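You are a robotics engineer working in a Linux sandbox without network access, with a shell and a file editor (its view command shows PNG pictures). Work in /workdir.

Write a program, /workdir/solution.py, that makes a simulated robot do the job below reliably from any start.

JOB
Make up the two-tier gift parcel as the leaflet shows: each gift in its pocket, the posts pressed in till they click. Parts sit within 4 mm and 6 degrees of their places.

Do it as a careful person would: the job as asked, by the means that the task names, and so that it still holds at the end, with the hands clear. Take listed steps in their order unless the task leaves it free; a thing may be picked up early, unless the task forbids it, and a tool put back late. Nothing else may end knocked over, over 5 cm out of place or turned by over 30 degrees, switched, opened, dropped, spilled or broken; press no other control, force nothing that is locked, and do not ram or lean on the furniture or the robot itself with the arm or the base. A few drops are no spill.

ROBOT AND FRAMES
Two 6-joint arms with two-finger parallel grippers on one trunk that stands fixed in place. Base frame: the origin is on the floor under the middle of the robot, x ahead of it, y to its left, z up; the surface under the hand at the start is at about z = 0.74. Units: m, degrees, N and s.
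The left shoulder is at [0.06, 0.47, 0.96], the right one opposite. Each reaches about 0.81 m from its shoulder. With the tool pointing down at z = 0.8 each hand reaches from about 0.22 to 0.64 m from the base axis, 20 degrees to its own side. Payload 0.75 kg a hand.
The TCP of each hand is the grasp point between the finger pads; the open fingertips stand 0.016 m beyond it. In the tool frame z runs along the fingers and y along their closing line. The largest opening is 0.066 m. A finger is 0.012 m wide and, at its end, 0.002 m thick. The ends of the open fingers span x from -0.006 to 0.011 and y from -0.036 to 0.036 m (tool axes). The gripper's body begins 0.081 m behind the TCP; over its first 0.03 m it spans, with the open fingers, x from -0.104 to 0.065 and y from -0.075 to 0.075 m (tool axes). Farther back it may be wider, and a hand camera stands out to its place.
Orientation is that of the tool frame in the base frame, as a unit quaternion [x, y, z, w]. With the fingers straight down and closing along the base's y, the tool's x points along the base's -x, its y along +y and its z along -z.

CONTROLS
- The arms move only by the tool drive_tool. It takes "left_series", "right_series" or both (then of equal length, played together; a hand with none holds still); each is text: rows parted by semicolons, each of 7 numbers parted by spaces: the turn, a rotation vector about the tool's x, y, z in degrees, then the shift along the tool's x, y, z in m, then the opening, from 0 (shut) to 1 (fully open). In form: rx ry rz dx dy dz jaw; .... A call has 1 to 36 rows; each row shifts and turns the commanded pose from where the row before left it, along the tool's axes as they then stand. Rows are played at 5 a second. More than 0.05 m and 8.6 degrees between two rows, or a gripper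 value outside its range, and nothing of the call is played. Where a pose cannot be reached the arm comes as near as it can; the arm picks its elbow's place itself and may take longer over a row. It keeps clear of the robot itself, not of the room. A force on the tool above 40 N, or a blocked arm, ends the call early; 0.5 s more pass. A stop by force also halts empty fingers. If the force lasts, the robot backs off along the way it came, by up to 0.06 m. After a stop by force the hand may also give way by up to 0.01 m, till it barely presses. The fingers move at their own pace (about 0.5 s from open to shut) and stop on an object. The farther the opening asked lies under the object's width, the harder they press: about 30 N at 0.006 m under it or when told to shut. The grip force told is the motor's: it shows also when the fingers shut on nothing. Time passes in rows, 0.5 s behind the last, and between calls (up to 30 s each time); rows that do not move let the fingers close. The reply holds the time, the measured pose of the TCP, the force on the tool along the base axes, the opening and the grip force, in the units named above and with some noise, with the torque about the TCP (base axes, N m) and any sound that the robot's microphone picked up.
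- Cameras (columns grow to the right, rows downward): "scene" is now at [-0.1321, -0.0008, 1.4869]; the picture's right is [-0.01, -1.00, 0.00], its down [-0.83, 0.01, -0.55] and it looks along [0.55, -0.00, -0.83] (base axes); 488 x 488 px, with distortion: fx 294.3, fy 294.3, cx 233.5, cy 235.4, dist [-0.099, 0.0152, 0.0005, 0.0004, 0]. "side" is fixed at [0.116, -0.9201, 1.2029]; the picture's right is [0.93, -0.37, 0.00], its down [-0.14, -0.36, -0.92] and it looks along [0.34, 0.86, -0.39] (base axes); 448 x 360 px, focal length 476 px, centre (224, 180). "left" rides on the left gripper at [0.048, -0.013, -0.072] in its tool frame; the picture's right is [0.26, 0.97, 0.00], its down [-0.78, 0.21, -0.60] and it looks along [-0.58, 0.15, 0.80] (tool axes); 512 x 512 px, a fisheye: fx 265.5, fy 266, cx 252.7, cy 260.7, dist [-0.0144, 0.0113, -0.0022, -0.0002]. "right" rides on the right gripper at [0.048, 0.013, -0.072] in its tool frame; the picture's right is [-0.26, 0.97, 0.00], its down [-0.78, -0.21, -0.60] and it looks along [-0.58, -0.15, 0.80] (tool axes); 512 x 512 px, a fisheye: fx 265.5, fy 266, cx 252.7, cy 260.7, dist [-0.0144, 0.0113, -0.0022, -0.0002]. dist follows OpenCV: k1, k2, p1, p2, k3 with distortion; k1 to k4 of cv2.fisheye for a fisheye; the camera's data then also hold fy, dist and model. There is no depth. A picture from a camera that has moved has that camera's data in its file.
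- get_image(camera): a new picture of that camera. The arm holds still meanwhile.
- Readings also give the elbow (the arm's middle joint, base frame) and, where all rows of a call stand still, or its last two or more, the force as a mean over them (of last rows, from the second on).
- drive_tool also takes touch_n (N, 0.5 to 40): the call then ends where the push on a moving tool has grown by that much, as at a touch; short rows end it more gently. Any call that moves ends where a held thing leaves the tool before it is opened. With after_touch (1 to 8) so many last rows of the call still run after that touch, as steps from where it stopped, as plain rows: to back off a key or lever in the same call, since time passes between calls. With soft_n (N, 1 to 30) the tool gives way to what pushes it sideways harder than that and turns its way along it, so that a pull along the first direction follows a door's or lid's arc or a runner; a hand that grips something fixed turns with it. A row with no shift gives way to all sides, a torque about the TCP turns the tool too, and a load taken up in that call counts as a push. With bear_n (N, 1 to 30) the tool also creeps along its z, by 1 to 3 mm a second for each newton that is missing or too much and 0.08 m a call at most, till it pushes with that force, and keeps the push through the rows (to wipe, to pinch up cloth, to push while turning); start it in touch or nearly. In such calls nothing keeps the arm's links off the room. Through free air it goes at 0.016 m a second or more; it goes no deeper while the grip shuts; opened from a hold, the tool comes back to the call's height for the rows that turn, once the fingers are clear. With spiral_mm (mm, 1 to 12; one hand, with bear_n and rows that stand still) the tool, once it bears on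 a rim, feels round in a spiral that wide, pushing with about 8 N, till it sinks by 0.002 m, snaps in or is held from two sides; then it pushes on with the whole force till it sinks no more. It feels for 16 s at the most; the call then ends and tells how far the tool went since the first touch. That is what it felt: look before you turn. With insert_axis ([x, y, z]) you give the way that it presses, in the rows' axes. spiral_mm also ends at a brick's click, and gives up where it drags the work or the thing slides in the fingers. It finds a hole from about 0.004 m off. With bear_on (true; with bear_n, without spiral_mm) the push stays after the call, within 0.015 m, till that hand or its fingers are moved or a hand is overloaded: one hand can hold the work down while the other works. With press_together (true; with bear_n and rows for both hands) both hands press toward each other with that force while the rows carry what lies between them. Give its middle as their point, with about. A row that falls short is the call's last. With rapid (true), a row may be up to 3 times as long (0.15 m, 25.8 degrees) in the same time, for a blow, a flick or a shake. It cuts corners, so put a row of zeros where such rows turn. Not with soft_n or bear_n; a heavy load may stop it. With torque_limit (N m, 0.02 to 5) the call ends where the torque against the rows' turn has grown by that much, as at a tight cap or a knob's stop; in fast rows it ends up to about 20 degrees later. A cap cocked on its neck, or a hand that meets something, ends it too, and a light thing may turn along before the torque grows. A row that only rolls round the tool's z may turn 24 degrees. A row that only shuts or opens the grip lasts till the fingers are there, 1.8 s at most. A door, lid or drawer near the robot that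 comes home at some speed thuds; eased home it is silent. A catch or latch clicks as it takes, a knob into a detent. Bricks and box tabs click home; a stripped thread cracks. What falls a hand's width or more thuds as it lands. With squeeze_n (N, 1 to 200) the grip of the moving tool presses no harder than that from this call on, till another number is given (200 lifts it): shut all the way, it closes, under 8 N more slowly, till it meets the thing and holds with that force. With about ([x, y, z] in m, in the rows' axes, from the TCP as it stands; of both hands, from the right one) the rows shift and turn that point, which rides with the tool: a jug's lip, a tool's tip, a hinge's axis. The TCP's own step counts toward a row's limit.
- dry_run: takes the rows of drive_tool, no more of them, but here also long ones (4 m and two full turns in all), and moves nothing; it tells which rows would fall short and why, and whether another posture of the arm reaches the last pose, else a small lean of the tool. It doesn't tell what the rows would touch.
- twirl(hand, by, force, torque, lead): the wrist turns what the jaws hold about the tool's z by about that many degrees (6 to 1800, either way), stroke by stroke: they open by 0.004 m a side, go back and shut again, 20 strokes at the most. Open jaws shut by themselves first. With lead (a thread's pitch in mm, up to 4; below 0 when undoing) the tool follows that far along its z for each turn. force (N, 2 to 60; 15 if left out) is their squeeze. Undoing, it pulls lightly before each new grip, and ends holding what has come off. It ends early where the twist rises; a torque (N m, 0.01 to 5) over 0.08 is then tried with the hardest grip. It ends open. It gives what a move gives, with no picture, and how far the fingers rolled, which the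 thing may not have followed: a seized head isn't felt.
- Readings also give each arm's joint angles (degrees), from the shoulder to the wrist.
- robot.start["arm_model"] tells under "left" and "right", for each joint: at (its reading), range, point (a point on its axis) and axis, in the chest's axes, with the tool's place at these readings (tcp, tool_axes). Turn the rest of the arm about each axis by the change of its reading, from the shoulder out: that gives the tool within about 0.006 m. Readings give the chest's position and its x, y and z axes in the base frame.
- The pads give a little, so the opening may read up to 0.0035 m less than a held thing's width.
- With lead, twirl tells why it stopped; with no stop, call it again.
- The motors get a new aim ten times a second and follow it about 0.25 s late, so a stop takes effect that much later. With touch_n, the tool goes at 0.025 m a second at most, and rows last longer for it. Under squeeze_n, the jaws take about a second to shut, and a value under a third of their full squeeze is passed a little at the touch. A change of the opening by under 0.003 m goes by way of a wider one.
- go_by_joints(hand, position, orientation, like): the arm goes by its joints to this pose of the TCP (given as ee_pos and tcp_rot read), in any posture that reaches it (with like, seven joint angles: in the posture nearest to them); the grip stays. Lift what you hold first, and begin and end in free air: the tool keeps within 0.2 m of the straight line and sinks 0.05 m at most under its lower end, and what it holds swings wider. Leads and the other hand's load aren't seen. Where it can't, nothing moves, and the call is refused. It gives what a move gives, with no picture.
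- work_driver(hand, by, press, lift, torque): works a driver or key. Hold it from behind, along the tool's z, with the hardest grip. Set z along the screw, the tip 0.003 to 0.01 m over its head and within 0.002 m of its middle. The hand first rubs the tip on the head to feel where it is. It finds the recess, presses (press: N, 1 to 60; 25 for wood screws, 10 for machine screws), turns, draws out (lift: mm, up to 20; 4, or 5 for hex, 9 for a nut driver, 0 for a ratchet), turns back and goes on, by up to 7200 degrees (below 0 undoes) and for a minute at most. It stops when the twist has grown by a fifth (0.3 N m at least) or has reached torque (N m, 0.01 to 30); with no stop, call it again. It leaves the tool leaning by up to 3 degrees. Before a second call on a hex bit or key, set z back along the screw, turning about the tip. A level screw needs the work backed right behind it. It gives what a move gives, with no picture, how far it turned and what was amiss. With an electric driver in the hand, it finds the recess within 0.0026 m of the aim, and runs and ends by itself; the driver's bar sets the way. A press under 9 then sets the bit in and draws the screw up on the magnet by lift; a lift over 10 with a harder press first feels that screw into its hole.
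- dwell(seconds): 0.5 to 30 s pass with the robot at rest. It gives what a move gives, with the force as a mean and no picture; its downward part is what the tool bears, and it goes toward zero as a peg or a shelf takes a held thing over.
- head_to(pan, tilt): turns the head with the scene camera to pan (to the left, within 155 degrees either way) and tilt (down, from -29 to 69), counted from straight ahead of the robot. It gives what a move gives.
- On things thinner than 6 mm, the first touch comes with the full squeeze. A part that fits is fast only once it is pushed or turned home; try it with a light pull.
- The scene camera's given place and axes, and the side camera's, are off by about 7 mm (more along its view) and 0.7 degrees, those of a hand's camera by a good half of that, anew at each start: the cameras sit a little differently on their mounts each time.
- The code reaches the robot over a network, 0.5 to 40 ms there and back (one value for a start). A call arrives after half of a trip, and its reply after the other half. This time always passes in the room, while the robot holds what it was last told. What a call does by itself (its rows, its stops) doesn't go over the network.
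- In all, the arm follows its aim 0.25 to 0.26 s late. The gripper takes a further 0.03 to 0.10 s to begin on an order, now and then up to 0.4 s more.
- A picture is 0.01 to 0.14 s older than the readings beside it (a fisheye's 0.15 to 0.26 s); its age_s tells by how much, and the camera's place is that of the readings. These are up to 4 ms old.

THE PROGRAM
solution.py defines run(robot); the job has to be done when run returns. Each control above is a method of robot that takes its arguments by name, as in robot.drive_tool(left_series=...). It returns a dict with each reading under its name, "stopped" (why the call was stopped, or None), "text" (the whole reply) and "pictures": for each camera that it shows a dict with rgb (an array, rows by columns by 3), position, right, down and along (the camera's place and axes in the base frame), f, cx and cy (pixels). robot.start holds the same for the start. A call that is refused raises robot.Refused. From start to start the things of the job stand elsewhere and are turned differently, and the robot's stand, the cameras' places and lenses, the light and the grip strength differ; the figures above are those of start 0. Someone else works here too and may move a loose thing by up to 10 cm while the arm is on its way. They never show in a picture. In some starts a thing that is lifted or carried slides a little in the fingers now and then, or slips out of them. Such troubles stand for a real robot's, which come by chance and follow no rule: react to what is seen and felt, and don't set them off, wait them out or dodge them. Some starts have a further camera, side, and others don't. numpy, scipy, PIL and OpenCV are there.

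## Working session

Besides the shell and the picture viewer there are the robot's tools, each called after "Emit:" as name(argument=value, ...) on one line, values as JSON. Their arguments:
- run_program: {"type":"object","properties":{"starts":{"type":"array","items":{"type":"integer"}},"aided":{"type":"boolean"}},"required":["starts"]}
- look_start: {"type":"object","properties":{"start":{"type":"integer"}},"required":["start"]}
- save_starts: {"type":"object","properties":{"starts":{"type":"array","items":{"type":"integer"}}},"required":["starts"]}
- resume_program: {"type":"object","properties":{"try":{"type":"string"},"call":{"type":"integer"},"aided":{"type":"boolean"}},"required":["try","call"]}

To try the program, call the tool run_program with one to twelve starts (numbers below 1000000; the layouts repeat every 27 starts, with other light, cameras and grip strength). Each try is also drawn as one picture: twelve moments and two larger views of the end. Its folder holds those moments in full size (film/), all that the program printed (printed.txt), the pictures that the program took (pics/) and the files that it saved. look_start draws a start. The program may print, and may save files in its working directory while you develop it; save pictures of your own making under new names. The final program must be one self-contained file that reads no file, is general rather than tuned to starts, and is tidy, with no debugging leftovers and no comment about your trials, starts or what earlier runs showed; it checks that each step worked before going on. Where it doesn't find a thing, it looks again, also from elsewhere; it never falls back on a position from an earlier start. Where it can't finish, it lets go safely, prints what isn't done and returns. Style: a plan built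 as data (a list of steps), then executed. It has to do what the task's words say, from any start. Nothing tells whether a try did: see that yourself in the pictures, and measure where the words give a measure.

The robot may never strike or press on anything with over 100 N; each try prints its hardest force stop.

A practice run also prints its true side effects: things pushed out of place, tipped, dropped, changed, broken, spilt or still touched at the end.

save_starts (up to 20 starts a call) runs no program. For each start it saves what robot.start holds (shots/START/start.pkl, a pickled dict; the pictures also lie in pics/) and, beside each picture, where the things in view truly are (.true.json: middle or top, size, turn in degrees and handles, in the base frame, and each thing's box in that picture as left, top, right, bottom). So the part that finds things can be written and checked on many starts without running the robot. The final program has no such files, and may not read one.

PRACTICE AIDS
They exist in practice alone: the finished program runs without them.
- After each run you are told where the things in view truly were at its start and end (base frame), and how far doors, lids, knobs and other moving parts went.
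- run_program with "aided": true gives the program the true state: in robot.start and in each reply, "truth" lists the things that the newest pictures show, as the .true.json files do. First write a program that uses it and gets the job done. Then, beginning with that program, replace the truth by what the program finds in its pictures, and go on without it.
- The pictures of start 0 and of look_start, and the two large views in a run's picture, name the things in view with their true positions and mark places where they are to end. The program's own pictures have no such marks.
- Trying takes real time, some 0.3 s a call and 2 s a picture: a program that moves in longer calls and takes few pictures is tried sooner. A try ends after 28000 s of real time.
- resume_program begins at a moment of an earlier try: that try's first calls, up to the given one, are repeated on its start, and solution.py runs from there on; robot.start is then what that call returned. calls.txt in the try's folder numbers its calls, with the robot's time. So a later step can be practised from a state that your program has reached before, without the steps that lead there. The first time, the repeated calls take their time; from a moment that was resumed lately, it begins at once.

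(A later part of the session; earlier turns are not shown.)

```bash
cd /workdir/dev; cat src/d_arm.py; cat pa.sh; cat p1.py; cat p2.py
```

```text
# ---------------------------------------------------------------- arms

UPPER_ARM = np.array([0.06, 0.0, 0.3])
FOREARM = 0.3
HAND = 0.2
FULL_REACH = 0.6
OPENING = 0.066
JOINT_RANGES = np.array([[-95, -60, 0, -130, 13, -163], [95, 69, 150, 130, 118, 163]])
# By how much the command must lead each joint to keep it turning down (first row) or up, and
# what each metre of the arm's extension and each newton of load add to that.
LEADS = np.array([[-0.12, -0.7, -0.9, -0.22, -0.38, -0.3], [0.12, 0.35, 0.1, 0.22, 0.35, 0.3]])
LEADS_BY_EXTENSION = np.array([[0, -3.6, 0, 0, 0, 0], [0, -1.15, 0, 0, 0, 0]])
LEADS_BY_LOAD = np.array([[0, -0.26, -0.07, 0, 0, 0], [0, -0.08, -0.05, 0, 0, 0]])
SHOULDERS = {"left": np.array([0.06, 0.47, 0.96]), "right": np.array([0.06, -0.47, 0.96])}
PARKED = {"left": np.array([5.0, -20, 105, 0, 90, 0]), "right": np.array([-5.0, -20, 105, 0, 90, 0])}
HOME = 6 * MM     # a part that stops less than this above its goal has found its way in
TOUCH = 5.0     # newtons: a push that the joints' friction cannot feign


def chain(joints):
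    """The tool's pose as seen from the shoulder."""
    q = np.moveaxis(joints, -1, 0)
    return (turn("z", q[0]) @ turn("y", q[1]) @ shift(*UPPER_ARM) @ turn("y", q[2]) @ shift(z=FOREARM)
            @ turn("z", q[3]) @ turn("y", q[4]) @ turn("z", q[5]) @ shift(z=HAND))


def unchain(pose):
    wrist, upper = pose[..., :3, 3] - HAND * pose[..., :3, 2], norm(UPPER_ARM)
    crook = np.arctan2(UPPER_ARM[0], UPPER_ARM[2])
    bend = np.arccos(np.clip((norm(wrist) ** 2 - upper ** 2 - FOREARM ** 2) / (2 * upper * FOREARM), -1, 1))
    rise = np.arctan2(norm(wrist[..., :2]), wrist[..., 2])
    rise = rise - np.arctan2(FOREARM * np.sin(bend), upper + FOREARM * np.cos(bend))
    q1, q2, q3 = heading(wrist), np.degrees(rise - crook), np.degrees(bend + crook)
    hand = turn("y", -q2 - q3) @ turn("z", -q1) @ pose
    roll = np.degrees(np.arctan2(hand[..., 2, 1], -hand[..., 2, 0]))
    return np.stack([q1, q2, q3, heading(hand[..., :3, 2]), lean(hand), roll], axis=-1)


def camera_pose(picture):
    pose = shift(*picture["position"])
    pose[:3, :3] = Rotation.from_matrix(np.c_[picture["right"], picture["down"], picture["along"]]).as_matrix()
    return pose


class Link:
    """The robot, with its newest readings."""

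    def __init__(self, robot):
        self.robot, self.reply, self.clicks = robot, robot.start, 0

    def call(self, control, **arguments):
        try:
            self.reply = getattr(self.robot, control)(**arguments)
        except self.robot.Refused as refusal:
            raise Trouble(f"{control} was refused: {refusal}") from refusal
        self.clicks += any(line.startswith("heard") and ("snap" in line or "click" in line)
                           for line in self.reply["text"].splitlines())

    def picture(self, camera):
        return self.robot.get_image(camera=camera)["pictures"][camera]


class Arm:
    """One arm: its calibration, and motion that allows for joint friction.

    Joint angles are those that the motors read; poses are true ones unless called told or aim.
    """

    def __init__(self, link, side):
        self.link, self.side, self.shoulder = link, side, SHOULDERS[side]
        self.base = self.told_base = shift(*self.shoulder)
        self.mount = self.told_mount = inverse(self.told_pose) @ camera_pose(self.reply["pictures"][side])
        self.flange = np.eye(4)
        self.balance = 1.0              # gains that undo the camera's colour cast
        self.offsets = np.zeros(6)      # true joint angles less the read ones
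        self.aim = self.told_pose       # the commanded pose
        self.aim_known = False
        self.jaw = 1.0
        self.load = None                # the part in the hand
        self.held_width = 0.0
        self.learnt_leads = LEADS.copy()

    def forward(self, joints):
        return self.base @ chain(joints + self.offsets) @ self.flange

    def solve(self, pose):
        return unchain(inverse(self.base) @ pose @ inverse(self.flange)) - self.offsets

    def told_joints(self, pose):
        return unchain(inverse(self.told_base) @ pose)

    def wrist(self, pose):
        """From the shoulder to the wrist."""
        return carry(pose @ inverse(self.flange), [0, 0, -HAND]) - self.base[:3, 3]

    def reaches(self, pose):
        """Whether the pose lies within reach and well away from joint ends and a straight wrist."""
        joints, wrist = self.solve(pose), self.wrist(pose)
        return ((norm(wrist) < FULL_REACH) & (norm(wrist[..., :2]) > 0.17)
                & (joints == np.clip(joints, *JOINT_RANGES)).all(-1))

    def nearest(self, pose):
        """Joint angles for a pose. A lack of reach is made up by tilting the hand, then by drawing it in."""
        wrist = self.wrist(pose)
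        pivot = shift(*(pose[..., :3, 3] - [0, 0, 0.04]).T) @ turn("z", heading(wrist))
        pose = pivot @ turn("y", -np.clip(np.degrees((norm(wrist) - FULL_REACH) / HAND), 0, 4)) @ inverse(pivot) @ pose
        wrist = self.wrist(pose)
        excess = np.maximum(norm(wrist[..., :2]) - np.sqrt(FULL_REACH ** 2 - wrist[..., 2] ** 2), 0)
        return np.clip(self.solve(shift(*(-unit(wrist[..., :2]).T * excess)) @ pose), *JOINT_RANGES)

    def strain(self, poses):
        """How awkward the poses are for the arm."""
        q = self.solve(poses).T
        return (0.7 * ((180 - lean(poses)) / 50) ** 2 + np.maximum(norm(self.wrist(poses)) - 0.585, 0) / 0.012
                + 0.3 * (q[3] / 90) ** 2 + 0.3 * (q[5] / 160) ** 4
                + np.maximum(22 - q[4], 0) / 12 + np.maximum(q[4] - 112, 0) / 10 + np.maximum(q[1] - 64, 0) / 6)

    def skin(self, joints, opening):
        """Points on the hand, the forearm and the load."""
        poses = self.forward(joints)
        load = [carry(self.load.local, self.load.kind.shell)] if self.load else []
        forearm = self.base @ chain(joints * [1, 1, 1, 0, 0, 0]) @ shift(z=-HAND)
        return np.concatenate([carry(poses, np.vstack([BODY_SKIN, finger_skin(opening), *load])),
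                               carry(forearm, block((-45, 45), (-35, 0, 35), range(-300, 1, 30)))], axis=-2)

    def bodies(self):
        return [(HAND_BODY, self.pose), *fingers_at(self.pose, self.width)]

    @property
    def reply(self):
        return self.link.reply

    @property
    def told_pose(self):
        pose = shift(*self.reply[self.side + "_ee_pos"])
        pose[:3, :3] = Rotation.from_quat(self.reply[self.side + "_tcp_rot"]).as_matrix()
        return pose

    @property
    def joints(self):
        return self.told_joints(self.told_pose)

    @property
    def pose(self):
        return self.forward(self.joints)

    @property
    def lead(self):
        return self.told_joints(self.aim) - self.joints

    @property
    def width(self):
        return self.reply[self.side + "_grip_width"]

    @property
    def holds(self):
        return self.width > 0.5 * self.held_width

    @property
    def push(self):
        return self.reply[self.side + "_force"][2]

    def play(self, commands, rests=0, **options):
        """Plays commanded joint angles as rows."""
        rows, poses, aim = [], [], self.aim
        for goal in self.told_base @ chain(np.reshape(commands, (-1, 6))):
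            step = untwist(inverse(aim) @ goal)
            count = int(max(norm(step[:3]) / 0.048, np.degrees(norm(step[3:])) / 8.3)) + 1
            for left in range(count, 0, -1):
                step = untwist(inverse(aim) @ goal) / left
                row = np.r_[np.degrees(step[3:]).round(1), step[:3].round(4)]
                aim = aim @ twist(np.r_[row[3:], np.radians(row[:3])])
                rows.append(row)
                poses.append(aim)
        rows += [np.zeros(6)] * rests
        poses += [aim] * rests
        for start in range(0, len(rows), 36):
            series = ";".join(" ".join(f"{value:.4f}" for value in (*row, self.jaw)) for row in rows[start:start + 36])
            self.link.call("drive_tool", **{self.side + "_series": series}, **options)
            self.aim = poses[start:start + 36][-1]
            if options or self.reply["stopped"] or "out of reach" in self.reply["text"]:
                self.aim, self.aim_known = self.told_pose, False
                if not options:
                    raise Trouble(self.reply["stopped"] or f"the {self.side} arm fell short")
            if self.load and not self.holds:
                raise Trouble(f"the {self.load.kind.name} has slipped out of the fingers")

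    def leads(self, joints):
        """The leads at which the joints turn down, and up."""
        weight = self.load.kind.weight if self.load else 0.0
        return self.learnt_leads + LEADS_BY_EXTENSION * norm(chain(joints)[:2, 3]) + LEADS_BY_LOAD * weight

    def follow(self, path, rests=0, learn=False):
        """Moves through joint angles, the command leading each joint by its friction."""
        lead, last, way, commands = np.clip(self.lead, *self.leads(self.joints)), self.joints, np.zeros(6), []
        for joints in path:
            moves = abs(joints - last) > 0.04
            way = np.where(moves, np.sign(joints - last), way)
            last = np.where(moves, joints, last)
            lead = np.select([way < 0, way > 0], self.leads(joints), lead)
            commands.append(joints + lead)
        self.play(commands, rests)
        if learn:
            ran = (path[-1] - path[len(path) // 2]) * way > 0.4
            self.learnt_leads += 0.15 * np.clip(self.lead - lead, -0.6, 0.6) * ran * [way < 0, way > 0]

    def slide(self, *goals, step=10 * MM, swivel=4.0, rests=0, learn=False):
        """Moves the tool along straight lines, by at most a step and a swivel in each row."""
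        poses = [self.pose]
        for goal in goals:
            count = max(norm(goal[:3, 3] - poses[-1][:3, 3]) / step, angle_between(goal, poses[-1]) / swivel)
            poses += list(between(poses[-1], goal, int(count) + 1))
        self.follow(self.nearest(np.array(poses[1:])), rests, learn)

    def poise(self, goal, depth):
        """Brings the load to just above the rim behind which its goal lies, the shoulder going down."""
        entry = self.nearest(shift(z=depth) @ goal @ inverse(self.load.local))
        entry[1] -= np.degrees(12 * MM / norm((goal[:3, 3] - self.shoulder)[:2]))
        self.follow(np.r_[np.linspace(self.joints, entry - [0, 0.3, 0, 0, 0, 0], 5)[1:], [entry]], rests=1)

    def land(self, goal, depth, push=TOUCH):
        """Lowers the load to its goal, which lies a depth below a rim, till it meets the push.

        The shoulder lowers it, while the other joints trim the point at which it will meet the rim.
        Where it bears on the rim, it is eased off and set a little aside. Tells how far above the goal it has stopped.
        """
        corners = carry(goal, self.load.kind.corners) - goal[:3, 3]
        home = shift(z=corners[:, 2].min()) @ goal
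        foot = self.load.local @ inverse(goal) @ home
        half_length = norm(corners[:, :2]).max() if self.load.kind.turns else 0.0
        weights = np.array([1, 1, 0, 0.01, 0.01, half_length]) / (0.1 * MM)
        reluctance, patience = np.diag([3.0, 1.0, 6.0, 2.5, 1.0, 1.0]), 8
        nudges = np.r_[np.zeros((1, 6)), np.c_[ring(0.8 * MM, 5), ring(0.007, 5)[:, [2, 2, 1]]][[0, 2, 4, 1, 3]]]
        for _ in range(90):
            feet = self.forward(self.joints + np.r_[np.zeros((1, 6)), 0.1 * np.eye(6)]) @ foot
            errors = np.c_[feet[:, :3, 3] - home[:3, 3], untwist(feet @ inverse(home))[:, 3:]]
            error, slopes = errors[0], (errors[1:] - errors[0]).T / 0.1
            height, arc = error[2] - depth, slopes[:, 1] / slopes[2, 1]
            astray = error - arc * max(height, 0) - nudges[0]
            trace('   land h%.1f'%(height*1e3),astray[:2]*1e3,np.degrees(astray[3:]),'F',self.reply[self.side+'_force'],self.lead[1:3])  #D
            if error[2] < -8 * MM:
                break
            if self.push > push - self.load.kind.weight:
                if not depth or error[2] < HOME or len(nudges) == 1:
                    break
                trace('  peck h%.1f'%(height*1e3),error[:2]*1e3,'%.1f'%np.degrees(error[5]))  #D
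                self.follow(self.joints + np.outer([2, 3, 3, 2], [0, MM / slopes[2, 1], 0, 0, 0, 0]))
                nudges, patience = nudges[1:], 6
                continue
            wait = depth > 0 and 0 < height < 4 * MM and norm(astray * weights) > 5.5 and patience > 0
            patience -= wait
            step = 0.0 if wait else 2 * MM if height > -3 * MM else 3 * MM
            weighted = (slopes - np.outer(arc, slopes[2])).T * weights
            wanted = -0.6 * astray if height > -3 * MM else arc * step - 0.15 * astray
            change = np.linalg.solve(weighted @ weighted.T + reluctance ** 2, weighted @ (wanted * weights))
            change[1] = max(-(step + slopes[2] @ change) / slopes[2, 1], 0)
            self.play(self.told_joints(self.aim) + change)
        return error[2]

    def anchor(self):
        """Gives the arm an absolute command, so that its aim is known exactly. Needs free air."""
        if not self.aim_known:
            aim = self.told_pose
            self.link.call("go_by_joints", hand=self.side, position=self.reply[self.side + "_ee_pos"],
                           orientation=self.reply[self.side + "_tcp_rot"])
            self.aim, self.aim_known = aim, True

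    def set_jaw(self, width, rests=2):
        self.jaw = float(np.clip(width / OPENING, 0, 1))
        self.play([], rests)

cd /workdir/dev; (python3 p1.py 0 2 4 6 8 10 12 14 16 18 20 22 24 26 > ../tmp/p1a.txt 2>&1 &  python3 p1.py 1 3 5 7 9 11 13 15 17 19 21 23 25 > ../tmp/p1b.txt 2>&1; wait); cat ../tmp/p1a.txt ../tmp/p1b.txt | sort -n | sed 's/no way is found to bring the/NOWAY/g; s/ to its place//g'
from off import *
import off as O
sys.path.insert(0,'/workdir/tmp'); import truth
class R:
    Refused=KeyError
    def __init__(s,n): s.start=pickle.load(open(f'/workdir/shots/{n}/start.pkl','rb'))
LOG=[]
class P(Packer):
    def set_down(s,m): m.part.pose=m.way[-1]
    def insert(s,m,seat): m.part.pose=m.way[-1]; m.part.attach(s.world.tray(seat.tray),seat)
    def inspect(s,*a): pass
    def pick(s,m): m.part.pose=m.way[-1]; raise StopIteration
def tm(m,tag):
    T=[m.part.pose@m.grasp.pose,m.way[-1]@m.grasp.pose]
    if tag=='site': LOG.append('site(%.0f %.0f %.0f c%.1f b%d %s t%.0f)'%(*m.way[-1][:2,3]*1e3,heading(m.way[-1][:3,0]),m.cost,len(m.blockers),m.arm.side[0],180-lean(T[0])))
    elif m.cost>4.6 or tag=='aside' or 'v' in sys.argv: LOG.append('%s%s:%s%.1f[%.0f,%.0f]%s'%('-'*(tag=='aside'),m.part.kind.name[:3],m.arm.side[0].upper(),m.cost,*(180-lean(t) for t in T),'b'*len(m.blockers)))
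O.trace_move=tm
def mk(n):
    p=P(R(n)); W=p.world; T=truth.load(n); a=[t for t in T if 'arch' in t['name']][0]
    B=shift(*a['centre'][:2],.748)@turn('z',a['yaw']+90)@shift(-.12); bx,by=round(B[0,3]+.12,2)-.12,round(B[1,3]*20)/20
    W.fixtures={GIFT_BOARD:shift(bx,by+.604,.748),PARTS_BOARD:B,HOLDERS:B,LEAFLET:shift(bx+.227,by+.29,.74)}; W.edge=shift(bx-.2,0,.74)
    sw=[BLUE,PINK,ORANGE,PINK,BLUE]
    for t in T:
        n_=t['name']; k=sw.pop() if 'sweet' in n_ else next((k for w,k in(('large',LARGE_TRAY),('small rattan',SMALL_TRAY),('tea',TEA),('coffee',COFFEE),('date',DATES),('jam',JAM),('honey',HONEY),('sign',SIGN),('arch',ARCH)) if w in n_),None)
        if not k: continue
        X=tpose(t)
        if t['tilt']>30: X=X@turn('x',t['tilt'])
        if isinstance(k,Tray) or k is ARCH: X[2,3]=k.foot+(.74 if k is LARGE_TRAY else .748)
        W.parts.append(Part(k,X))
    W.parts+=[Part(POST,B@POST.resting(UPRIGHT,q)) for q in HOLDER_PLACES[POST]]
    return p
def sim(p,n):
    LOG.clear(); t0=time.time()
    for w,skill,*args in PLAN[1:]:
        try: skill.__name__ in("inspect","stand_clear") or skill(p,*args)
        except StopIteration: pass
        except Trouble as e: LOG.append('!!!'+str(e))
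    print(n,'%.0fs'%(time.time()-t0),*LOG,flush=True)
if __name__=='__main__':
  for n in [int(a) for a in sys.argv[1:] if a!='v']: sim(mk(n),n)
from p1 import *
COL={'green':(60,140,60),'brown':(30,60,110),'purple':(140,40,120),'blue':(220,120,40),'pink':(180,140,250),'orange':(0,140,255),'red':(30,30,210),'yellow':(0,210,230),'bamboo':(60,160,200),'wine':(40,40,140),'gold':(60,160,200)}
def top(W,text,S=560):
    im=np.full((int(.78*S),int(1.2*S),3),255,np.uint8); px=lambda P:np.int32(np.c_[(.62-P[:,1])*S,(.86-P[:,0])*S])
    cv2.polylines(im,[px(carry(W.edge,np.array([[0,-1,0],[0,1,0]])))],0,(0,0,0))
    for so,T in sorted(W.bodies(),key=lambda b:isinstance(b[0],Kind)):
        for i,pc in enumerate(so.pieces):
            h=cv2.convexHull(px(carry(T,pc)))
            if isinstance(so,Painted): cv2.fillConvexPoly(im,h,COL[so.paints[0]])
            else: cv2.polylines(im,[h],1,(90,90,90))
        if isinstance(so,Tray):
            for H in so.hollows: cv2.polylines(im,[cv2.convexHull(px(carry(T,so.rims[H][0])))],1,(0,120,0))
    for sh in SHOULDERS.values():
        for r in(.6,.7): cv2.circle(im,tuple(int(v) for v in px(sh[None])[0]),int(r*S),(230,200,200))
    cv2.putText(im,text,(5,20),0,.7,(0,0,0),2); return im
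if __name__=='__main__': sheet([top(mk(int(n)).world,n,420) for n in sys.argv[1:]],3)
```

```bash
cd /workdir/dev; cat src/g_finding.py; grep -n "WALLS" src/*.py | cut -c1-200
```

```text
# ---------------------------------------------------------------- finding things

MAP_PITCH = 3 * MM
MAP_XS, MAP_YS = np.arange(0.1, 0.92, MAP_PITCH), np.arange(-0.75, 0.75, MAP_PITCH)
BOARD = 8 * MM
GIFT_BOARD = Solid(block((-160, 160), (-130, 130), (-8, 0)), pitch=0.1)
PARTS_BOARD = Solid(block((-160, 160), (-140, 140), (-8, 0)), pitch=0.1)
HOLDERS = Solid(block((9, 42), (-38, 133), (0, 14)), block((15, 36), (-138, -52), (0, 10)),
                block((107, 134), (98, 126), (0, 17)), block((107, 134), (-126, -98), (0, 17)), pitch=0.1)
HOLDER_PLACES = {POST: block([25], (-22, 24, 70, 116), [0]), SIGN: block([25], [-95], [0]), ARCH: block([120], [0], [0])}
LEAFLET = Solid(np.vstack([block((2, 265), (-213, 213), [0]), block([120], (-213, 213), [275])]), pitch=0.1)
WALLS = Solid(*(block((-600, 600), (700 * side, 1000 * side), (0, 900)) for side in (-1, 1)), pitch=0.5)


def match(image, points, signs, yaws, height):
    """The level pose at which a pattern of signed points best fits a map of the table, with its score."""
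    half, best = int(norm(points).max() / MAP_PITCH) + 1, (-np.inf, None)
    image = np.float32(image).reshape(len(MAP_XS), len(MAP_YS))
    for yaw in yaws:
        template = np.zeros((2 * half + 1,) * 2, np.float32)
        np.add.at(template, tuple(np.round(carry(turn("z", yaw), points)[:, :2].T / MAP_PITCH).astype(int) + half), signs)
        _, score, _, (j, i) = cv2.minMaxLoc(cv2.filter2D(image, -1, template, borderType=cv2.BORDER_CONSTANT))
        best = max(best, (score / abs(signs).sum(), shift(MAP_XS[i], MAP_YS[j], height) @ turn("z", yaw)), key=first)
    return best


def match_rectangle(image, xs, ys, yaws, height, band=9):
    """The pose of a rectangle that is high in the map just inside its outline, and low just outside."""
    points = grid(*(np.arange(low - band + 0.5, high + band) for low, high in (xs, ys)), [0])
    inside = np.min([points[:, 0] - xs[0], xs[1] - points[:, 0], points[:, 1] - ys[0], ys[1] - points[:, 1]], axis=0)
    return match(image, points[inside < band] * MM, np.sign(inside[inside < band]), yaws, height)[1]


def mosaic(views, height):
    """The colours of a level plane: the median over the views that show it from near."""
    points = grid(MAP_XS, MAP_YS, [height])
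    colours, counts = np.full((len(views), len(points), 3), 255, np.uint8), 0
    for layer, view in zip(colours, views):
        pixels = view.project(points)
        seen = (sample(view.open, pixels) > 0) & (norm(points - view.eye) < 0.55)
        layer[seen], counts = sample(view.rgb, pixels[seen]), counts + seen
    median = np.sort(colours, axis=0)[counts // 2, np.arange(len(points))] * (counts > 0)[:, None]
    return np.float32(median).reshape(len(MAP_XS), len(MAP_YS), 3)


def find_fixtures(views):
    """The boards, their holders, the leaflet and what may stand at the table's ends; and the pose of the table's near edge."""
    colours = mosaic(views, TABLE + BOARD)
    wood, paleness = likeness(colours, "wood"), np.log(colours[..., 1:].mean(-1) + 5)
    around = cv2.GaussianBlur(paleness * wood, (0, 0), 6) / (cv2.GaussianBlur(wood, (0, 0), 6) + 1e-6)
    relief, yaws = np.clip(paleness - around, -0.12, 0.12) * wood, np.arange(-12, 12.1, 0.75)
    gift_board = match_rectangle(relief * (MAP_YS > -0.05), (-160, 160), (-130, 130), yaws, TABLE + BOARD)
    parts_board = match_rectangle(relief * (MAP_YS < 0.0), (-160, 160), (-140, 140), yaws, TABLE + BOARD)
    colours = mosaic(views, TABLE)
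    tint, seen = (1 - colours.min(-1) / (colours.max(-1) + 1)) * likeness(colours, "wood"), colours.any(-1)
    bare = np.clip(5 * tint / np.median(tint[tint > 0.1]) - 3.2, -1, 1) * seen
    x, y, _ = (gift_board + parts_board)[:3, 3] / 2
    behind = np.outer(MAP_XS > x + 0.172, abs(MAP_YS - y) < 0.32)
    leaflet = match_rectangle(np.where(behind, -bare, -1), (0, 400), (-210, 210), 1.5 * yaws, TABLE, band=21)
    edge = match_rectangle(bare * (abs(MAP_XS - x + 0.23) < 0.07)[:, None], (0, 400), (-450, 450), yaws[12:-12], TABLE, band=15)
    return {GIFT_BOARD: gift_board, PARTS_BOARD: parts_board, HOLDERS: parts_board, LEAFLET: leaflet,
            WALLS: shift(x, y, TABLE)}, edge


def match_tray(views, tray, height, yaws, bodies):
    """The level pose at which a tray best explains the green in the views, with its score."""
    points = grid(MAP_XS, MAP_YS, [height])
    seen = np.array([view.sees(points, [*bodies, *view.own_hand()]) for view in views])
    votes = np.array([2 * greenness(sample(view.rgb, view.project(points))) - 1 for view in views])
    votes = (votes * seen).sum(0) / np.maximum(seen.sum(0), 1)
    return match(votes, *tray.pattern(FROM_ABOVE, MAP_PITCH / 2), yaws, height)


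def spot_tray(view, tray, height, bodies):
    """The rough pose of a tray in a view of the whole table."""
    score, pose = match_tray([view], tray, height, range(0, 360, 4), bodies)
    if score < 0.3:
        raise Trouble(f"the {tray.name} is not in sight")
    fits = [fit(tray, pose @ turn("z", flip), [view], spread(8, 8, 5, 0.7, 0.7, 4), (3, 2, 2)) for flip in (0, 180)]
    pose = level(max(fits, key=lambda found: found.matched).pose)
    return shift(z=height - pose[2, 3]) @ pose


def sight_tray(view, tray, pose):
    """Fits a tray in a view whose camera may point some degrees off."""
    points, signs = tray.pattern(carry(inverse(pose), view.eye), 6 * MM)
    seen = view.sees(carry(pose, points), view.own_hand())
    green = cv2.GaussianBlur(2 * greenness(view.rgb.astype(np.float32)) - 1, (0, 0), 3)
    swing = grid(np.arange(-10.5, 10.6, 1.5), np.arange(-10.5, 10.6, 1.5), (-4, 0, 4)).T
    poses = view.pose @ turn("x", swing[0]) @ turn("y", swing[1]) @ turn("z", swing[2]) @ inverse(view.pose) @ pose
    scores = sample(green, view.project(carry(poses, points[seen]))) @ signs[seen]
    return fit(tray, poses[scores.argmax()], [view], spread(30, 30, 30, 8, 8, 8), (8, 6, 4, 2, 2))


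def in_sight(view, kind, pose, bodies):
    """The share of a part that a view can show."""
    return view.sees(carry(pose, kind.skin[:20]), [*bodies, *view.own_hand()]).mean()


def best_views(views, kind, pose, bodies, count=6):
    """The views that show most of a part, and show it largest."""
    worth = [in_sight(view, kind, pose, bodies) / norm(view.eye - pose[:3, 3]) for view in views]
    return [views[index] for index in np.argsort(worth)[::-1][:count] if worth[index] >= 0.3 * max(worth)]


def votes_for(kind, rest, ground, views):
    """For each place on a map of the ground, how well the views agree on a patch of the part's paint above it."""
    middle = kind.resting(rest, (0, 0, 0))[2, 3]
    span = 0.3 * np.ptp(carry(rest, kind.pieces[0] if kind is ARCH else kind.corners)[:, 2])
    points = ground + grid([0], [0], [middle - span, middle, middle + span])[:, None, None]
    shown, total = 0, 3.0
    for view in views:
        pixels = view.project(points)
        weights = sample(view.open, pixels) / np.maximum(norm(points - view.eye), 0.25) ** 2
        shown = shown + sample(view.painted(kind.paints[0], bool(kind.seal)), pixels) / 255 * weights
        total = total + weights
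    votes, size = (shown / total).mean(0), np.median(np.ptp(kind.pieces[0], axis=0)) / (ground[1, 0, 0] - ground[0, 0, 0])
    return cv2.GaussianBlur(votes, (0, 0), 0.25 * size) - cv2.GaussianBlur(votes, (0, 0), size + 1)


def turn_seal_up(kind, pose, views, bodies):
    """Turns the pose end over end if the gold seal shows at its foot, or is missing at its top."""
    evidence = 3 * pose[2, 2]
    for view, end in itertools.product(views, (1, -1)):
        points = carry(pose, block((-4, 0, 4), (-4, 0, 4), [end * kind.seal / MM]))
        sight = view.eye - points.mean(0)
        facing = end * unit(sight) @ pose[:3, 2]
        if facing > 0.2 and view.sees(points, [*bodies, *view.own_hand()]).all():
            gold = likeness(sample(view.rgb, view.project(points)), "gold", view.balance).mean()
            evidence += end * np.clip(6 * gold - 0.5, -1, 1) * facing / norm(sight)
    return pose if evidence >= 0 else pose @ turn("y", 180)


def refine(kind, pose, views, bodies, doubt=spread(8, 8, 4, 8, 8, 15), reaches=(7, 5, 3, 2, 2), needs=8, **options):
    """Fits a part from a rough pose; gives how sure the find is, which needs some edge points, and the pose."""
    found = fit(kind, pose, views, doubt, reaches, bodies, **options)
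    refine.note = fit.note  #D
    check = fit(kind, found.pose, found.views, doubt * 1e-3, (5,), bodies)
    filling = max(kind.filling(found.pose, found.views, bodies), 0)
    return check.quality * filling * (check.matched >= needs), found.pose


def track(kind, pose, views, bodies, doubts, lead=1.15, **options):
    """Fits a part with the smaller of two doubts, unless the larger suits the views better by a clear lead."""
    near = refine(kind, pose, views, bodies, doubts[0], (7, 5, 3, 2, 2), **options)
    far = refine(kind, pose, views, bodies, doubts[1], (18, 14, 10, 7, 4, 3, 2), 60, **options)
    track.loose = bool(far[0] > lead * near[0] + 0.03)  #D
    return far if far[0] > lead * near[0] + 0.03 else near


def climb(kind, pose, views):
    """Shifts and tips a resting part till it best fills its paint; gives that filling and the pose."""
    ground = carry(pose, kind.corners)[:, 2].min()
    for scale in (1, 1, 0.7, 0.5, 0.3):
        x, y, rx, ry, rz = (scale * np.r_[np.zeros((1, 5)), np.random.randn(90, 5)] * [4 * MM, 4 * MM, 7, 7, 8]).T
        poses = shift(*pose[:3, 3]) @ shift(x, y) @ turn("x", rx) @ turn("y", ry) @ turn("z", rz) @ shift(*-pose[:3, 3]) @ pose
        poses[:, 2, 3] += ground - carry(poses, kind.corners)[..., 2].min(1)
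        scores = kind.filling(poses, views)
        pose = poses[scores.argmax()]
    return scores.max(), pose


def examine(kind, place, views, bodies):
    """How sure it is that a part rests about the given place, and its pose there."""
    views = best_views(views, kind, kind.resting(UPRIGHT, place), bodies)
    steps = np.linspace(-0.5, 0.5, 7) * min(norm(kind.corners[:, :2]).max() + 0.008, 0.05)
    x, y, yaw = grid(steps, steps, np.arange(0, 360, 15)).T
    guesses = []
    for rest in kind.rests:
        chosen = yaw < (360 / (kind.turns or 360) if abs(rest[2, 2]) > 0.5 else 180 if kind.seal else 360)
        poses = shift(*place) @ shift(x[chosen], y[chosen]) @ turn("z", yaw[chosen]) @ kind.resting(rest, (0, 0, 0))
        scores = kind.filling(poses, views)
        guesses.append((scores.max(), poses[scores.argmax()]))
    guesses = [climb(kind, pose, views) if score > 0.15 else (score, pose) for score, pose in guesses]
    floor = max(0.3, max(guesses, key=first)[0] - 0.15)
    sureness, pose = max([refine(kind, pose, views, bodies) for score, pose in guesses if score > floor],
                         key=first, default=(0.0, None))
    return sureness, turn_seal_up(kind, pose, views, bodies) if kind.seal and sureness else pose


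# ---------------------------------------------------------------- calibration

BLIND_HEIGHT, BLIND_REACH = 0.93, (0.68, 0.585)      # where the hands keep till they know what stands on the table


def calibration_postures(arm, target, count):
    """Postures in which the fingers point at the target, as unlike each other as can be."""
    distance, tilt, sway, roll = grid((0.18, 0.23, 0.28, 0.33), range(0, 61, 15), (-25, 0, 25), range(-60, 61, 30)).T
    poses = (shift(*target) @ turn("z", heading(target - arm.shoulder)) @ turn("y", 180 - tilt)
             @ turn("x", sway) @ turn("z", roll) @ shift(z=-distance))
    hand = carry(poses, np.r_[HAND_BODY.corners, np.zeros((1, 3))])
    joints = arm.solve(poses[arm.reaches(poses) & (hand[..., 2].min(1) > BLIND_HEIGHT) & (abs(hand[..., :2]) < BLIND_REACH).all((1, 2))])
    scaled = joints / (joints.std(0) + 3)
    chosen = [norm(scaled - scaled.mean(0)).argmin()]
    while len(chosen) < min(count, len(joints)):
        chosen.append(norm(scaled[:, None] - scaled[chosen]).min(1).argmax())
    return joints[chosen]


def colour_balance(views):
    """The gains at which a camera shows the table top in its usual colour."""
    pixels = np.vstack([view.rgb[::6, ::6].reshape(-1, 3) for view in views])
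    pixels = pixels[likeness(pixels, "wood") > 0.5]
    darker = pixels[np.argsort(pixels[:, 1])[len(pixels) // 5:len(pixels) // 2]]
    return np.array([154, 122, 88]) / np.median(darker, axis=0)


def calibrate_mount(arm, views):
    """Finds the camera's place on the hand from the edges of the fingertips."""
    steady = copy.copy(views[0])
    steady.rgb = np.mean([view.rgb for view in views], axis=0).astype(np.float32)
    steady.pose, steady.tool = arm.told_mount, None
    tips = FingerTips(np.mean([view.width for view in views]))
    fits = [fit(tips, shift(*start), [steady], spread(8, 8, 12, 0.5, 0.5, 0.5), (14, 9, 5, 3, 2))
            for start in grid((-6, 0, 6), (-6, 0, 6), (-8, 0, 8)) * MM]
    found = max(fits, key=lambda each: each.matched)
    arm.mount = inverse(found.pose) @ arm.told_mount
    return found


def calibrate_arms(arms, sightings, poses):
    """Finds the arms' errors, and where the trays stand, from sightings (arm, view, tray, fit)."""
    trays, data = list(poses), []
    for arm, view, tray, found in sightings:
        scatter = inverse(found.information) + np.diag(spread(0.3, 0.3, 0.3, 0.06, 0.06, 0.06) ** 2)
        data.append((arms.index(arm), view.joints, trays.index(tray), arm.mount @ inverse(view.pose) @ found.pose,
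                     np.linalg.cholesky(inverse(scatter)).T))
    which, joints, where, seen, weights = map(np.array, zip(*data))

    def adopt(values):
        for arm, (base, offsets, flange) in zip(arms, values[:36].reshape(2, 3, 6)):
            arm.base = arm.told_base @ twist(base * spread(4, 3, 1.5, 0.25, 0.4, 0))
            arm.offsets = offsets * [0.5, 0.5, 0.5, 2.5, 2.5, 2.5]
            arm.flange = twist(flange * spread(1, 1, 1, 0.15, 0.15, 0))
        return np.array([poses[tray] @ twist(change * spread(20, 20, 0.5 if tray is LARGE_TRAY else 3, 0, 0, 3))
                         for tray, change in zip(trays, values[36:].reshape(-1, 6))])

    def misfit(values):
        true = adopt(values)[where]
        found = np.array([arm.forward(joints) for arm in arms])[which, np.arange(len(which))] @ seen
        errors = np.c_[found[:, :3, 3] - true[:, :3, 3], untwist(found @ inverse(true))[:, 3:]]
        return np.r_[(weights @ errors[..., None]).ravel(), values]

    values = least_squares(misfit, np.zeros(36 + 6 * len(trays))).x
    result = least_squares(misfit, values, loss="soft_l1", f_scale=2.0)
    return dict(zip(trays, adopt(result.x))), result

src/g_finding.py:13:WALLS = Solid(*(block((-600, 600), (700 * side, 1000 * side), (0, 900)) for side in (-1, 1)), pitch=0.5)
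src/g_finding.py:63:            WALLS: shift(x, y, TABLE)}, edge
src/h_world.py:121:        return [body for body in self.bodies(but) if body[0] not in (GIFT_BOARD, PARTS_BOARD, WALLS)]
src/h_world.py:203:        ground[..., 2] = Terrain([body for body in self.bodies() if body[0] not in (HOLDERS, LEAFLET, WALLS)]).under(ground)
```

```bash
cd /workdir/dev; cat src/f_kinds.py
```

```text
# ---------------------------------------------------------------- the kinds of parts

# Ranges of hue, saturation and value, each with how much it counts.
PAINTS = {
    "green": [((54, 132), (0.2, 0.56), (0.1, 1.1), 1), ((60, 118), (0.25, 0.7), (0.1, 1.1), 1)],
    "brown": [((12, 24), (0.26, 0.8), (0.06, 0.75), 1), ((14, 32), (0.52, 0.82), (0.06, 0.4), 1)],
    "purple": [((-105, -38), (0.17, 0.7), (0.06, 1.1), 1), ((-105, 8), (0.15, 0.55), (0.08, 0.5), 0.8)],
    "blue": [((-160, -110), (0.12, 0.9), (0.1, 1.1), 1)],
    "pink": [((-40, -3), (0.12, 0.56), (0.22, 1.1), 1), ((-40, 16), (0.15, 0.54), (0.22, 1.1), 0.8)],
    "orange": [((19, 32), (0.62, 1.1), (0.28, 1.1), 1), ((19, 40), (0.48, 1.1), (0.9, 1.1), 0.9)],
    "red": [((-8, 15), (0.56, 1.1), (0.1, 1.1), 1), ((-6, 6), (0.3, 1.1), (0.45, 1.1), 0.9)],
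    "yellow": [((32, 62), (0.68, 1.1), (0.2, 1.1), 1), ((37, 62), (0.4, 1.1), (0.8, 1.1), 1)],
    "cream": [((0, 70), (-0.1, 0.35), (0.3, 1.1), 1)],
    "gold": [((36, 65), (0.38, 0.78), (0.3, 1.1), 1), ((42, 65), (0.2, 0.78), (0.6, 1.1), 1)],
    "wine": [((-3, 18), (0.42, 0.9), (0.1, 1.1), 1)],
    "bamboo": [((31, 46), (0.48, 0.74), (0.16, 1.1), 1), ((38, 52), (0.42, 0.72), (0.5, 1.1), 1)],
    "cane": [((28, 40), (0.47, 0.68), (0.25, 1.1), 1), ((28, 50), (0.38, 0.68), (0.7, 1.1), 0.7)],
    "wood": [((22, 62), (0.14, 0.56), (0.2, 1.1), 1)],
}
UPRIGHT, ON_FACE, ON_SIDE, ON_HEAD = np.eye(4), turn("x", 90), turn("y", 90), turn("x", 180)
ALL_ROUND = range(-180, 180, 6)
FLAT_TILTS, SKEWS = np.arange(42, 67, 6), (-24, -12, 12, 24)
FROM_ABOVE = np.array([0, 0, 9.0])


def likeness(rgb, paint, balance=1.0):
    """From 0 to 1, how much colours look like a paint. The balance undoes the camera's cast."""
    flat = np.r_[np.zeros((1, 3)), rgb.reshape(-1, 3)] / 255
    hue, saturation, value = cv2.cvtColor(np.float32([flat * balance]), cv2.COLOR_RGB2HSV)[0].T
    channels, best = ((hue + 180) % 360 - 180, saturation, np.where(flat[:, 0] > 0.97, 1, np.minimum(value, 1))), 0
    for *ranges, worth in PAINTS[paint]:
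        for values, (low, high), softness in zip(channels, ranges, (5, 0.08, 0.08)):
            worth = np.minimum(worth, np.minimum(values - low, high - values) / softness + 0.5)
        best = np.maximum(best, worth)
    return best[1:].reshape(rgb.shape[:-1])


@dataclass(eq=False)
class Grasp:
    pose: np.ndarray        # of the tool, in the part's frame
    width: float
    opening: float
    cost: float
    skew: float             # how far the fingers stand askew to the part, which only does to draw it nearer


def pinches(width, places, tilts, yaws=(0,), backs=(0,), skews=(0,), gap=7, cost=0.0, axes=UPRIGHT):
    """Grasps at places in a part, tilted about the closing line and drawn back along the fingers."""
    return [Grasp(shift(*np.multiply(place, MM)) @ axes @ turn("z", yaw + skew) @ turn("y", 180 - tilt)
                  @ shift(-PAD_MIDDLE, 0, -back * MM), width * MM, min((width + 2 * gap + 0.6 * abs(skew)) * MM, OPENING),
                  cost + 0.04 * back + abs(skew) / 8, abs(skew))
            for place, tilt, yaw, back, skew in itertools.product(places, tilts, yaws, backs, skews)]


class Kind(Solid):
    """A kind of part, with the ways in which it can rest and be held."""

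    def __init__(self, name, pieces, weight, turns, grasps, rests, pitch=3 * MM):
        super().__init__(*pieces, pitch=pitch)
        self.name, self.weight, self.rests = name, weight, rests
        self.turns = turns          # in how many turns about z it looks the same; 0 if it is round
        self.symmetries = turn("z", np.linspace(0, 360, turns or 24, endpoint=False))
        self.foot, self.middle = -self.corners[:, 2].min(), (self.corners.min(0) + self.corners.max(0)) / 2
        self.grasps = [grasp for grasp in grasps if self.distance(carry(grasp.pose, BODY_SKIN)).min() > 6 * MM]
        self.shell = self.surface(10 * MM)

    def resting(self, rest, place):
        """The pose of a rest with the lowest point at the given place."""
        return shift(*place) @ shift(z=-carry(rest, self.corners)[:, 2].min()) @ rest


class Painted(Kind):
    """A kind of part that is known by the paints of its pieces."""

    SWELL = 0.7

    def __init__(self, name, painted, weight, turns, grasps, rests, bands=(), seal=0.0):
        super().__init__(name, [piece for _, piece in painted], weight, turns, grasps, rests)
        self.paints = np.array([paint for paint, _ in painted])
        self.bands = bands          # rings (radius, z, way) where the first paint gives way to another
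        self.seal = seal * MM       # z of the gold seal that marks the top
        outward = unit(self.one_side + self.other_side)
        exposed = (self.distance(self.points + 0.5 * MM * outward) > 0) & (self.points[:, 2] > (bands[-1][1] * MM if bands else -1))
        self.probes = np.random.default_rng(0).permutation(np.flatnonzero(exposed))[:90]
        edge, outward, share = self.points[self.probes], outward[self.probes], np.linspace(0, 1, len(self.probes))[:, None]
        self.skin = edge - outward * (2 * MM + 0.15 * np.ptp(self.corners, axis=0).min() * share)
        self.halo = edge + outward * (3 * MM + 9 * MM * share)

    def outline(self, eye):
        edges = [super().outline(eye)]
        for radius, z, way in self.bands:
            points = (ring(radius, 32) + [0, 0, z]) * MM
            points = points[(unit(eye - points) * ring(1, 32)).sum(1) > 0.3]
            outward = np.tile([0, 0, way], (len(points), 1))
            edges.append((points, unit(np.cross(points, outward)), outward, np.zeros(len(points), int)))
        return [np.concatenate(column) for column in zip(*edges)]

    def contrast(self, view, profiles, pieces):
        trust = np.zeros((len(profiles), profiles.shape[1] - 4))
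        for paint in set(self.paints[pieces]):
            chosen = self.paints[pieces] == paint
            like = np.pad(cv2.blur(likeness(profiles[chosen], paint, view.balance), (5, 1)), ((0, 0), (4, 4)), "edge")
            trust[chosen] = 0.08 + 0.92 * like[:, :-12] * (1 - 0.7 * like[:, 12:])
        return norm(across(profiles)), trust

    def filling(self, poses, views, bodies=()):
        """For each pose, the share of the part that the views show in its paint, less that of its surroundings."""
        points, shown, total = np.array([carry(poses, self.skin), carry(poses, self.halo)]), 0, 1.0
        sides = [side[self.probes] @ np.swapaxes(poses[..., :3, :3], -1, -2) for side in (self.one_side, self.other_side)]
        for view in views:
            pixels, sight = view.project(points), unit(view.eye - points[0])
            one, other = ((sight * side).sum(-1) for side in sides)
            front = np.maximum(one, other) > -0.3 * (not self.seal)
            weights = [front, front & (np.minimum(one, other) < 0.3 * (not self.seal))] * sample(view.open, pixels)
            if bodies:
                weights = weights * view.sees(points, bodies)
            like = sample(view.painted(self.paints[0], bool(self.seal)), pixels)
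            for paint in set(self.paints) - {self.paints[0]}:
                like[0] = np.maximum(like[0], sample(view.painted(paint), pixels[0]) * (self.paints[self.piece[self.probes]] == paint))
            shown, total = shown + (like * weights).sum(-1) / 255, total + weights.sum(-1)
        inside, around = shown / total
        return inside - 0.8 * around


@dataclass(frozen=True)
class Hollow:
    """A pocket or a hole in a tray; it is round unless it has a second half width."""
    x: float
    y: float
    half_x: float
    half_y: float = 0.0

    @property
    def shows_floor(self):
        return (self.half_y or self.half_x) > 10

    def holds(self, points, margin=0.0):
        away = abs(points[:, :2] / MM - [self.x, self.y])
        if self.half_y:
            return (away < np.add([self.half_x, self.half_y], margin)).all(1)
        return norm(away) < self.half_x + margin

    def rim(self):
        """Points on the rim, and the directions into the hollow."""
        if self.half_y:
            halves, points, inward = np.array([self.half_x, self.half_y, 0]), [], []
            for axis, side in itertools.product((0, 1), (-1, 1)):
                count = int(min(halves[1 - axis] / 2.5, 36))
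                for along in np.linspace(-0.85, 0.85, count) if count > 1 else [0]:
                    points.append(halves * (side * np.eye(3)[axis] + along * np.eye(3)[1 - axis]))
                    inward.append(-side * np.eye(3)[axis])
        else:
            points = ring(self.half_x, 32 if self.shows_floor else 12)
            inward = -unit(points)
        return (np.array(points) + [self.x, self.y, 0]) * MM, np.array(inward)


class Tray(Kind):
    """A rattan tray with a green insert; the origin is the middle of the insert's top."""

    TO_FLOOR, TO_SHADE, TO_RATTAN = range(3)
    SWELL = 0.001

    def __init__(self, name, half_x, half_y, foot, depth, hollows, weight, grasps):
        xs, ys, zs = np.array([half_x, half_x + 7]), np.array([half_y, half_y + 7]), (-foot, 32 - foot)
        super().__init__(name, [block((-half_x, half_x), (-half_y, half_y), (-foot, 0)),
                                *(block(side * xs, (-ys[1], ys[1]), zs) for side in (-1, 1)),
                                *(block((-xs[1], xs[1]), side * ys, zs) for side in (-1, 1))],
                         weight, 1, grasps, [UPRIGHT], pitch=12 * MM)
        self.insert, self.hollows, self.depth = Hollow(0, 0, half_x, half_y), hollows, depth * MM
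        self.rims = {hollow: hollow.rim() for hollow in (self.insert, *hollows)}
        self.skin = block(np.linspace(-half_x, half_x, 5), np.linspace(-half_y, half_y, 4), [3]) * 0.9

    def outline(self, eye):
        def at_height(points, z):
            return points + (eye - points) * ((z - points[:, 2]) / (eye[2] - points[:, 2]))[:, None]

        points, inward = self.rims[self.insert]
        edges = [(points, -inward, self.TO_RATTAN)]
        for hollow in self.hollows:
            points, inward = self.rims[hollow]
            if hollow.shows_floor:
                floor = points - [0, 0, self.depth]
                over_floor = hollow.holds(at_height(points, -self.depth), -1.5)
                over_wall = ((eye - points) * inward).sum(1) > 0.2 * eye[2]
                in_sight = hollow.holds(at_height(floor, 0), -3)
                edges += [(points[over_floor], inward[over_floor], self.TO_FLOOR),
                          (points[over_wall], inward[over_wall], self.TO_SHADE),
                          (floor[in_sight], inward[in_sight], self.TO_FLOOR)]
            else:
                edges.append((points, inward, self.TO_SHADE))
        points, outward = np.vstack([edge[0] for edge in edges]), np.vstack([edge[1] for edge in edges])
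        kinds = np.concatenate([np.full(len(edge[0]), edge[2]) for edge in edges])
        seen = self.insert.holds(at_height(points, 8 * MM), -2.5)
        return points[seen], np.cross(outward[seen], [0, 0, 1]), outward[seen], kinds[seen]

    def contrast(self, view, profiles, kinds):
        change, to_shade = across(profiles), (kinds == self.TO_SHADE)[:, None]
        return (np.where(to_shade, -change[..., 1], change[..., 0]),
                np.where(to_shade, greenness(profiles[:, :-4]), 1.0))

    def pattern(self, eye, pitch):
        """Points in the plane of the insert, with 1 where green is seen and -1 where it is not."""
        xs, ys = (np.arange(-n, n + 1) * pitch for n in (int((self.insert.half_x + 15) * MM / pitch),
                                                         int((self.insert.half_y + 15) * MM / pitch)))
        points = grid(xs, ys, [0.0])
        below = points + (points - eye) * self.depth / eye[2]
        green = self.insert.holds(points)
        for hollow in self.hollows:
            if hollow.shows_floor:
                green &= ~(hollow.holds(points) & hollow.holds(below))
        return points, np.where(green, 1.0, -1.0)

    def filling(self, pose, views, bodies=()):
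        """The share of the insert that the views show green."""
        points, signs = self.pattern(FROM_ABOVE, 6 * MM)
        points = carry(pose, points[(signs > 0) & self.insert.holds(points, -12)])
        greens = [greenness(sample(view.rgb, view.project(points)))[view.sees(points, [*bodies, *view.own_hand()])]
                  for view in views]
        return np.concatenate([[0], *greens]).mean()


def carton(name, paint, width, depth, height, weight):
    box, square = block(*np.outer([width, depth, height], [-0.5, 0.5])), width == depth
    places, ends = [(0, 0, height / 2 - 16)], [(side * (width / 2 - 13), 0, height / 2 - 14) for side in (-1, 1)]
    grasps = pinches(depth, places, ALL_ROUND, backs=(0, 6, 11))
    grasps += pinches(depth, ends[:1], FLAT_TILTS, backs=(0, 5), skews=SKEWS, cost=1.0)
    if square:
        grasps += pinches(height, [(0, 0, 0), (0, 0, 5)], range(-60, 61, 10), backs=(3, 9), cost=1.0, axes=ON_FACE)
        grasps += pinches(depth, [(0, 14, 3)], FLAT_TILTS - 6, (-90,), (4,), SKEWS, cost=1.0, axes=ON_FACE)
        grasps += pinches(depth, [(0, -14, 3)], FLAT_TILTS - 6, (90,), (4,), SKEWS, cost=1.0, axes=ON_FACE)
    else:
        grasps += pinches(width, places, ALL_ROUND, (90,), backs=(0, 6, 12), cost=0.8)
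        grasps += pinches(depth, ends, range(-60, 61, 6), cost=1.0)
    return Painted(name, [(paint, box)], weight, 4 if square else 2, grasps,
                   [UPRIGHT, ON_FACE] + [ON_SIDE] * (not square), seal=height / 2)


def jar(name, paint):
    shoulder = np.vstack([drum(21.7, 3, 11, 32), drum(19, 15, 17, 32)[32:]])
    painted = [(paint, drum(20.2, 17, 28, 32)), (paint, shoulder), ("cream", drum(21.9, -16, 3, 32)),
               (paint, drum(21.5, -28, -16, 32))]
    grasps = pinches(44, [(0, 0, 11)], ALL_ROUND) + pinches(43, [(0, 0, 14)], [*FLAT_TILTS, *-FLAT_TILTS], backs=(9,), cost=1.5)
    return Painted(name, painted, 0.9, 0, grasps, [UPRIGHT, ON_FACE, ON_HEAD], bands=((21.9, 3, -1), (21.9, -16, 1)))


def hoop():
    """The pieces of the arch on both sides of its grip, which is at the origin."""
    angles = np.radians(np.linspace(0, 78, 9))
    spine = np.r_[[[112, 0, -96.5]], np.c_[112 * np.cos(angles), 0 * angles, 50 * np.sin(angles) - 50]] * MM
    slopes = np.r_[0, np.degrees(np.arctan2(112 * np.sin(angles), 50 * np.cos(angles)))]
    rings = carry(shift(*spine.T) @ turn("y", -slopes), ring(4.3, 12) * MM)
    return [("cane", np.vstack(pair) * [side, 1, 1]) for side in (-1, 1) for pair in zip(rings, rings[1:])]


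CARTON_POCKETS = [Hollow(x, 35, 29.15, 18.2) for x in (-66, 0, 66)]
JAR_POCKETS = [Hollow(x, -48, 23.15) for x in (-90, -30, 30, 90)]
POST_HOLES = [Hollow(x, y, 5.05) for x in (-112, 112) for y in (7, 63)]
LARGE_TRAY = Tray("large tray", 127.7, 82.9, 21, 16.6, CARTON_POCKETS + JAR_POCKETS + POST_HOLES, 4.7,
                  pinches(7.7, [(-33, 31, 3), (33, 31, 3)], range(-30, 31, 6), (90, 270), gap=8))

SWEET_POCKETS = [Hollow(x, 12, 15.1, 15.1) for x in (-76, -38, 0, 38, 76)]
PEG_HOLES = [Hollow(x, y, 4.55) for x in (-112, 112) for y in (-28, 28)]
ARCH_HOLES = [Hollow(x, 0, 5.6) for x in (-112, 112)]
SLOT = Hollow(0, -30, 36, 2.4)
SMALL_TRAY = Tray("small tray", 127.8, 45.7, 19, 14.6, SWEET_POCKETS + PEG_HOLES + ARCH_HOLES + [SLOT], 2.7,
                  pinches(45.8, [(0, 12, 4.5)], range(-24, 25, 6), (90, 270))
                  + pinches(49.6, [(0, -28, 4.5)], range(-24, 25, 6), (0, 180)))

TEA = carton("tea carton", "green", 56, 34, 76, 0.5)
COFFEE = carton("coffee carton", "brown", 56, 34, 76, 0.5)
DATES = carton("date carton", "purple", 56, 34, 76, 0.5)
JAM, HONEY = jar("jam jar", "red"), jar("honey jar", "yellow")
BLUE, PINK, ORANGE = (carton(paint + " sweet carton", paint, 28, 28, 54, 0.2) for paint in ("blue", "pink", "orange"))
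GIFTS = (TEA, COFFEE, DATES, JAM, HONEY, BLUE, PINK, ORANGE)
POST = Painted("post", [("bamboo", drum(6.5, -38, 40.5)), ("bamboo", drum(3.5, 40.5, 65)), ("bamboo", drum(4.3, -52, -38))],
               0.1, 0, pinches(13, [(0, 0, 30)], range(-132, 133, 6), gap=6), [UPRIGHT, ON_FACE])
SIGN = Painted("sign", [("wine", block((-35, 35), (-1.5, 1.5), (-23, 23)))], 0.1, 2,
               pinches(3, [(0, 0, 15)], range(-60, 61, 6), backs=(0, 5, 10), gap=5), [UPRIGHT, ON_FACE])
ARCH = Painted("arch", [("gold", carry(ON_SIDE, drum(7.5, -24, 24)))] + hoop(), 0.3, 2,
               pinches(13, [(0, 0, 0)], range(-60, 61, 6), gap=9), [UPRIGHT, ON_FACE])
```

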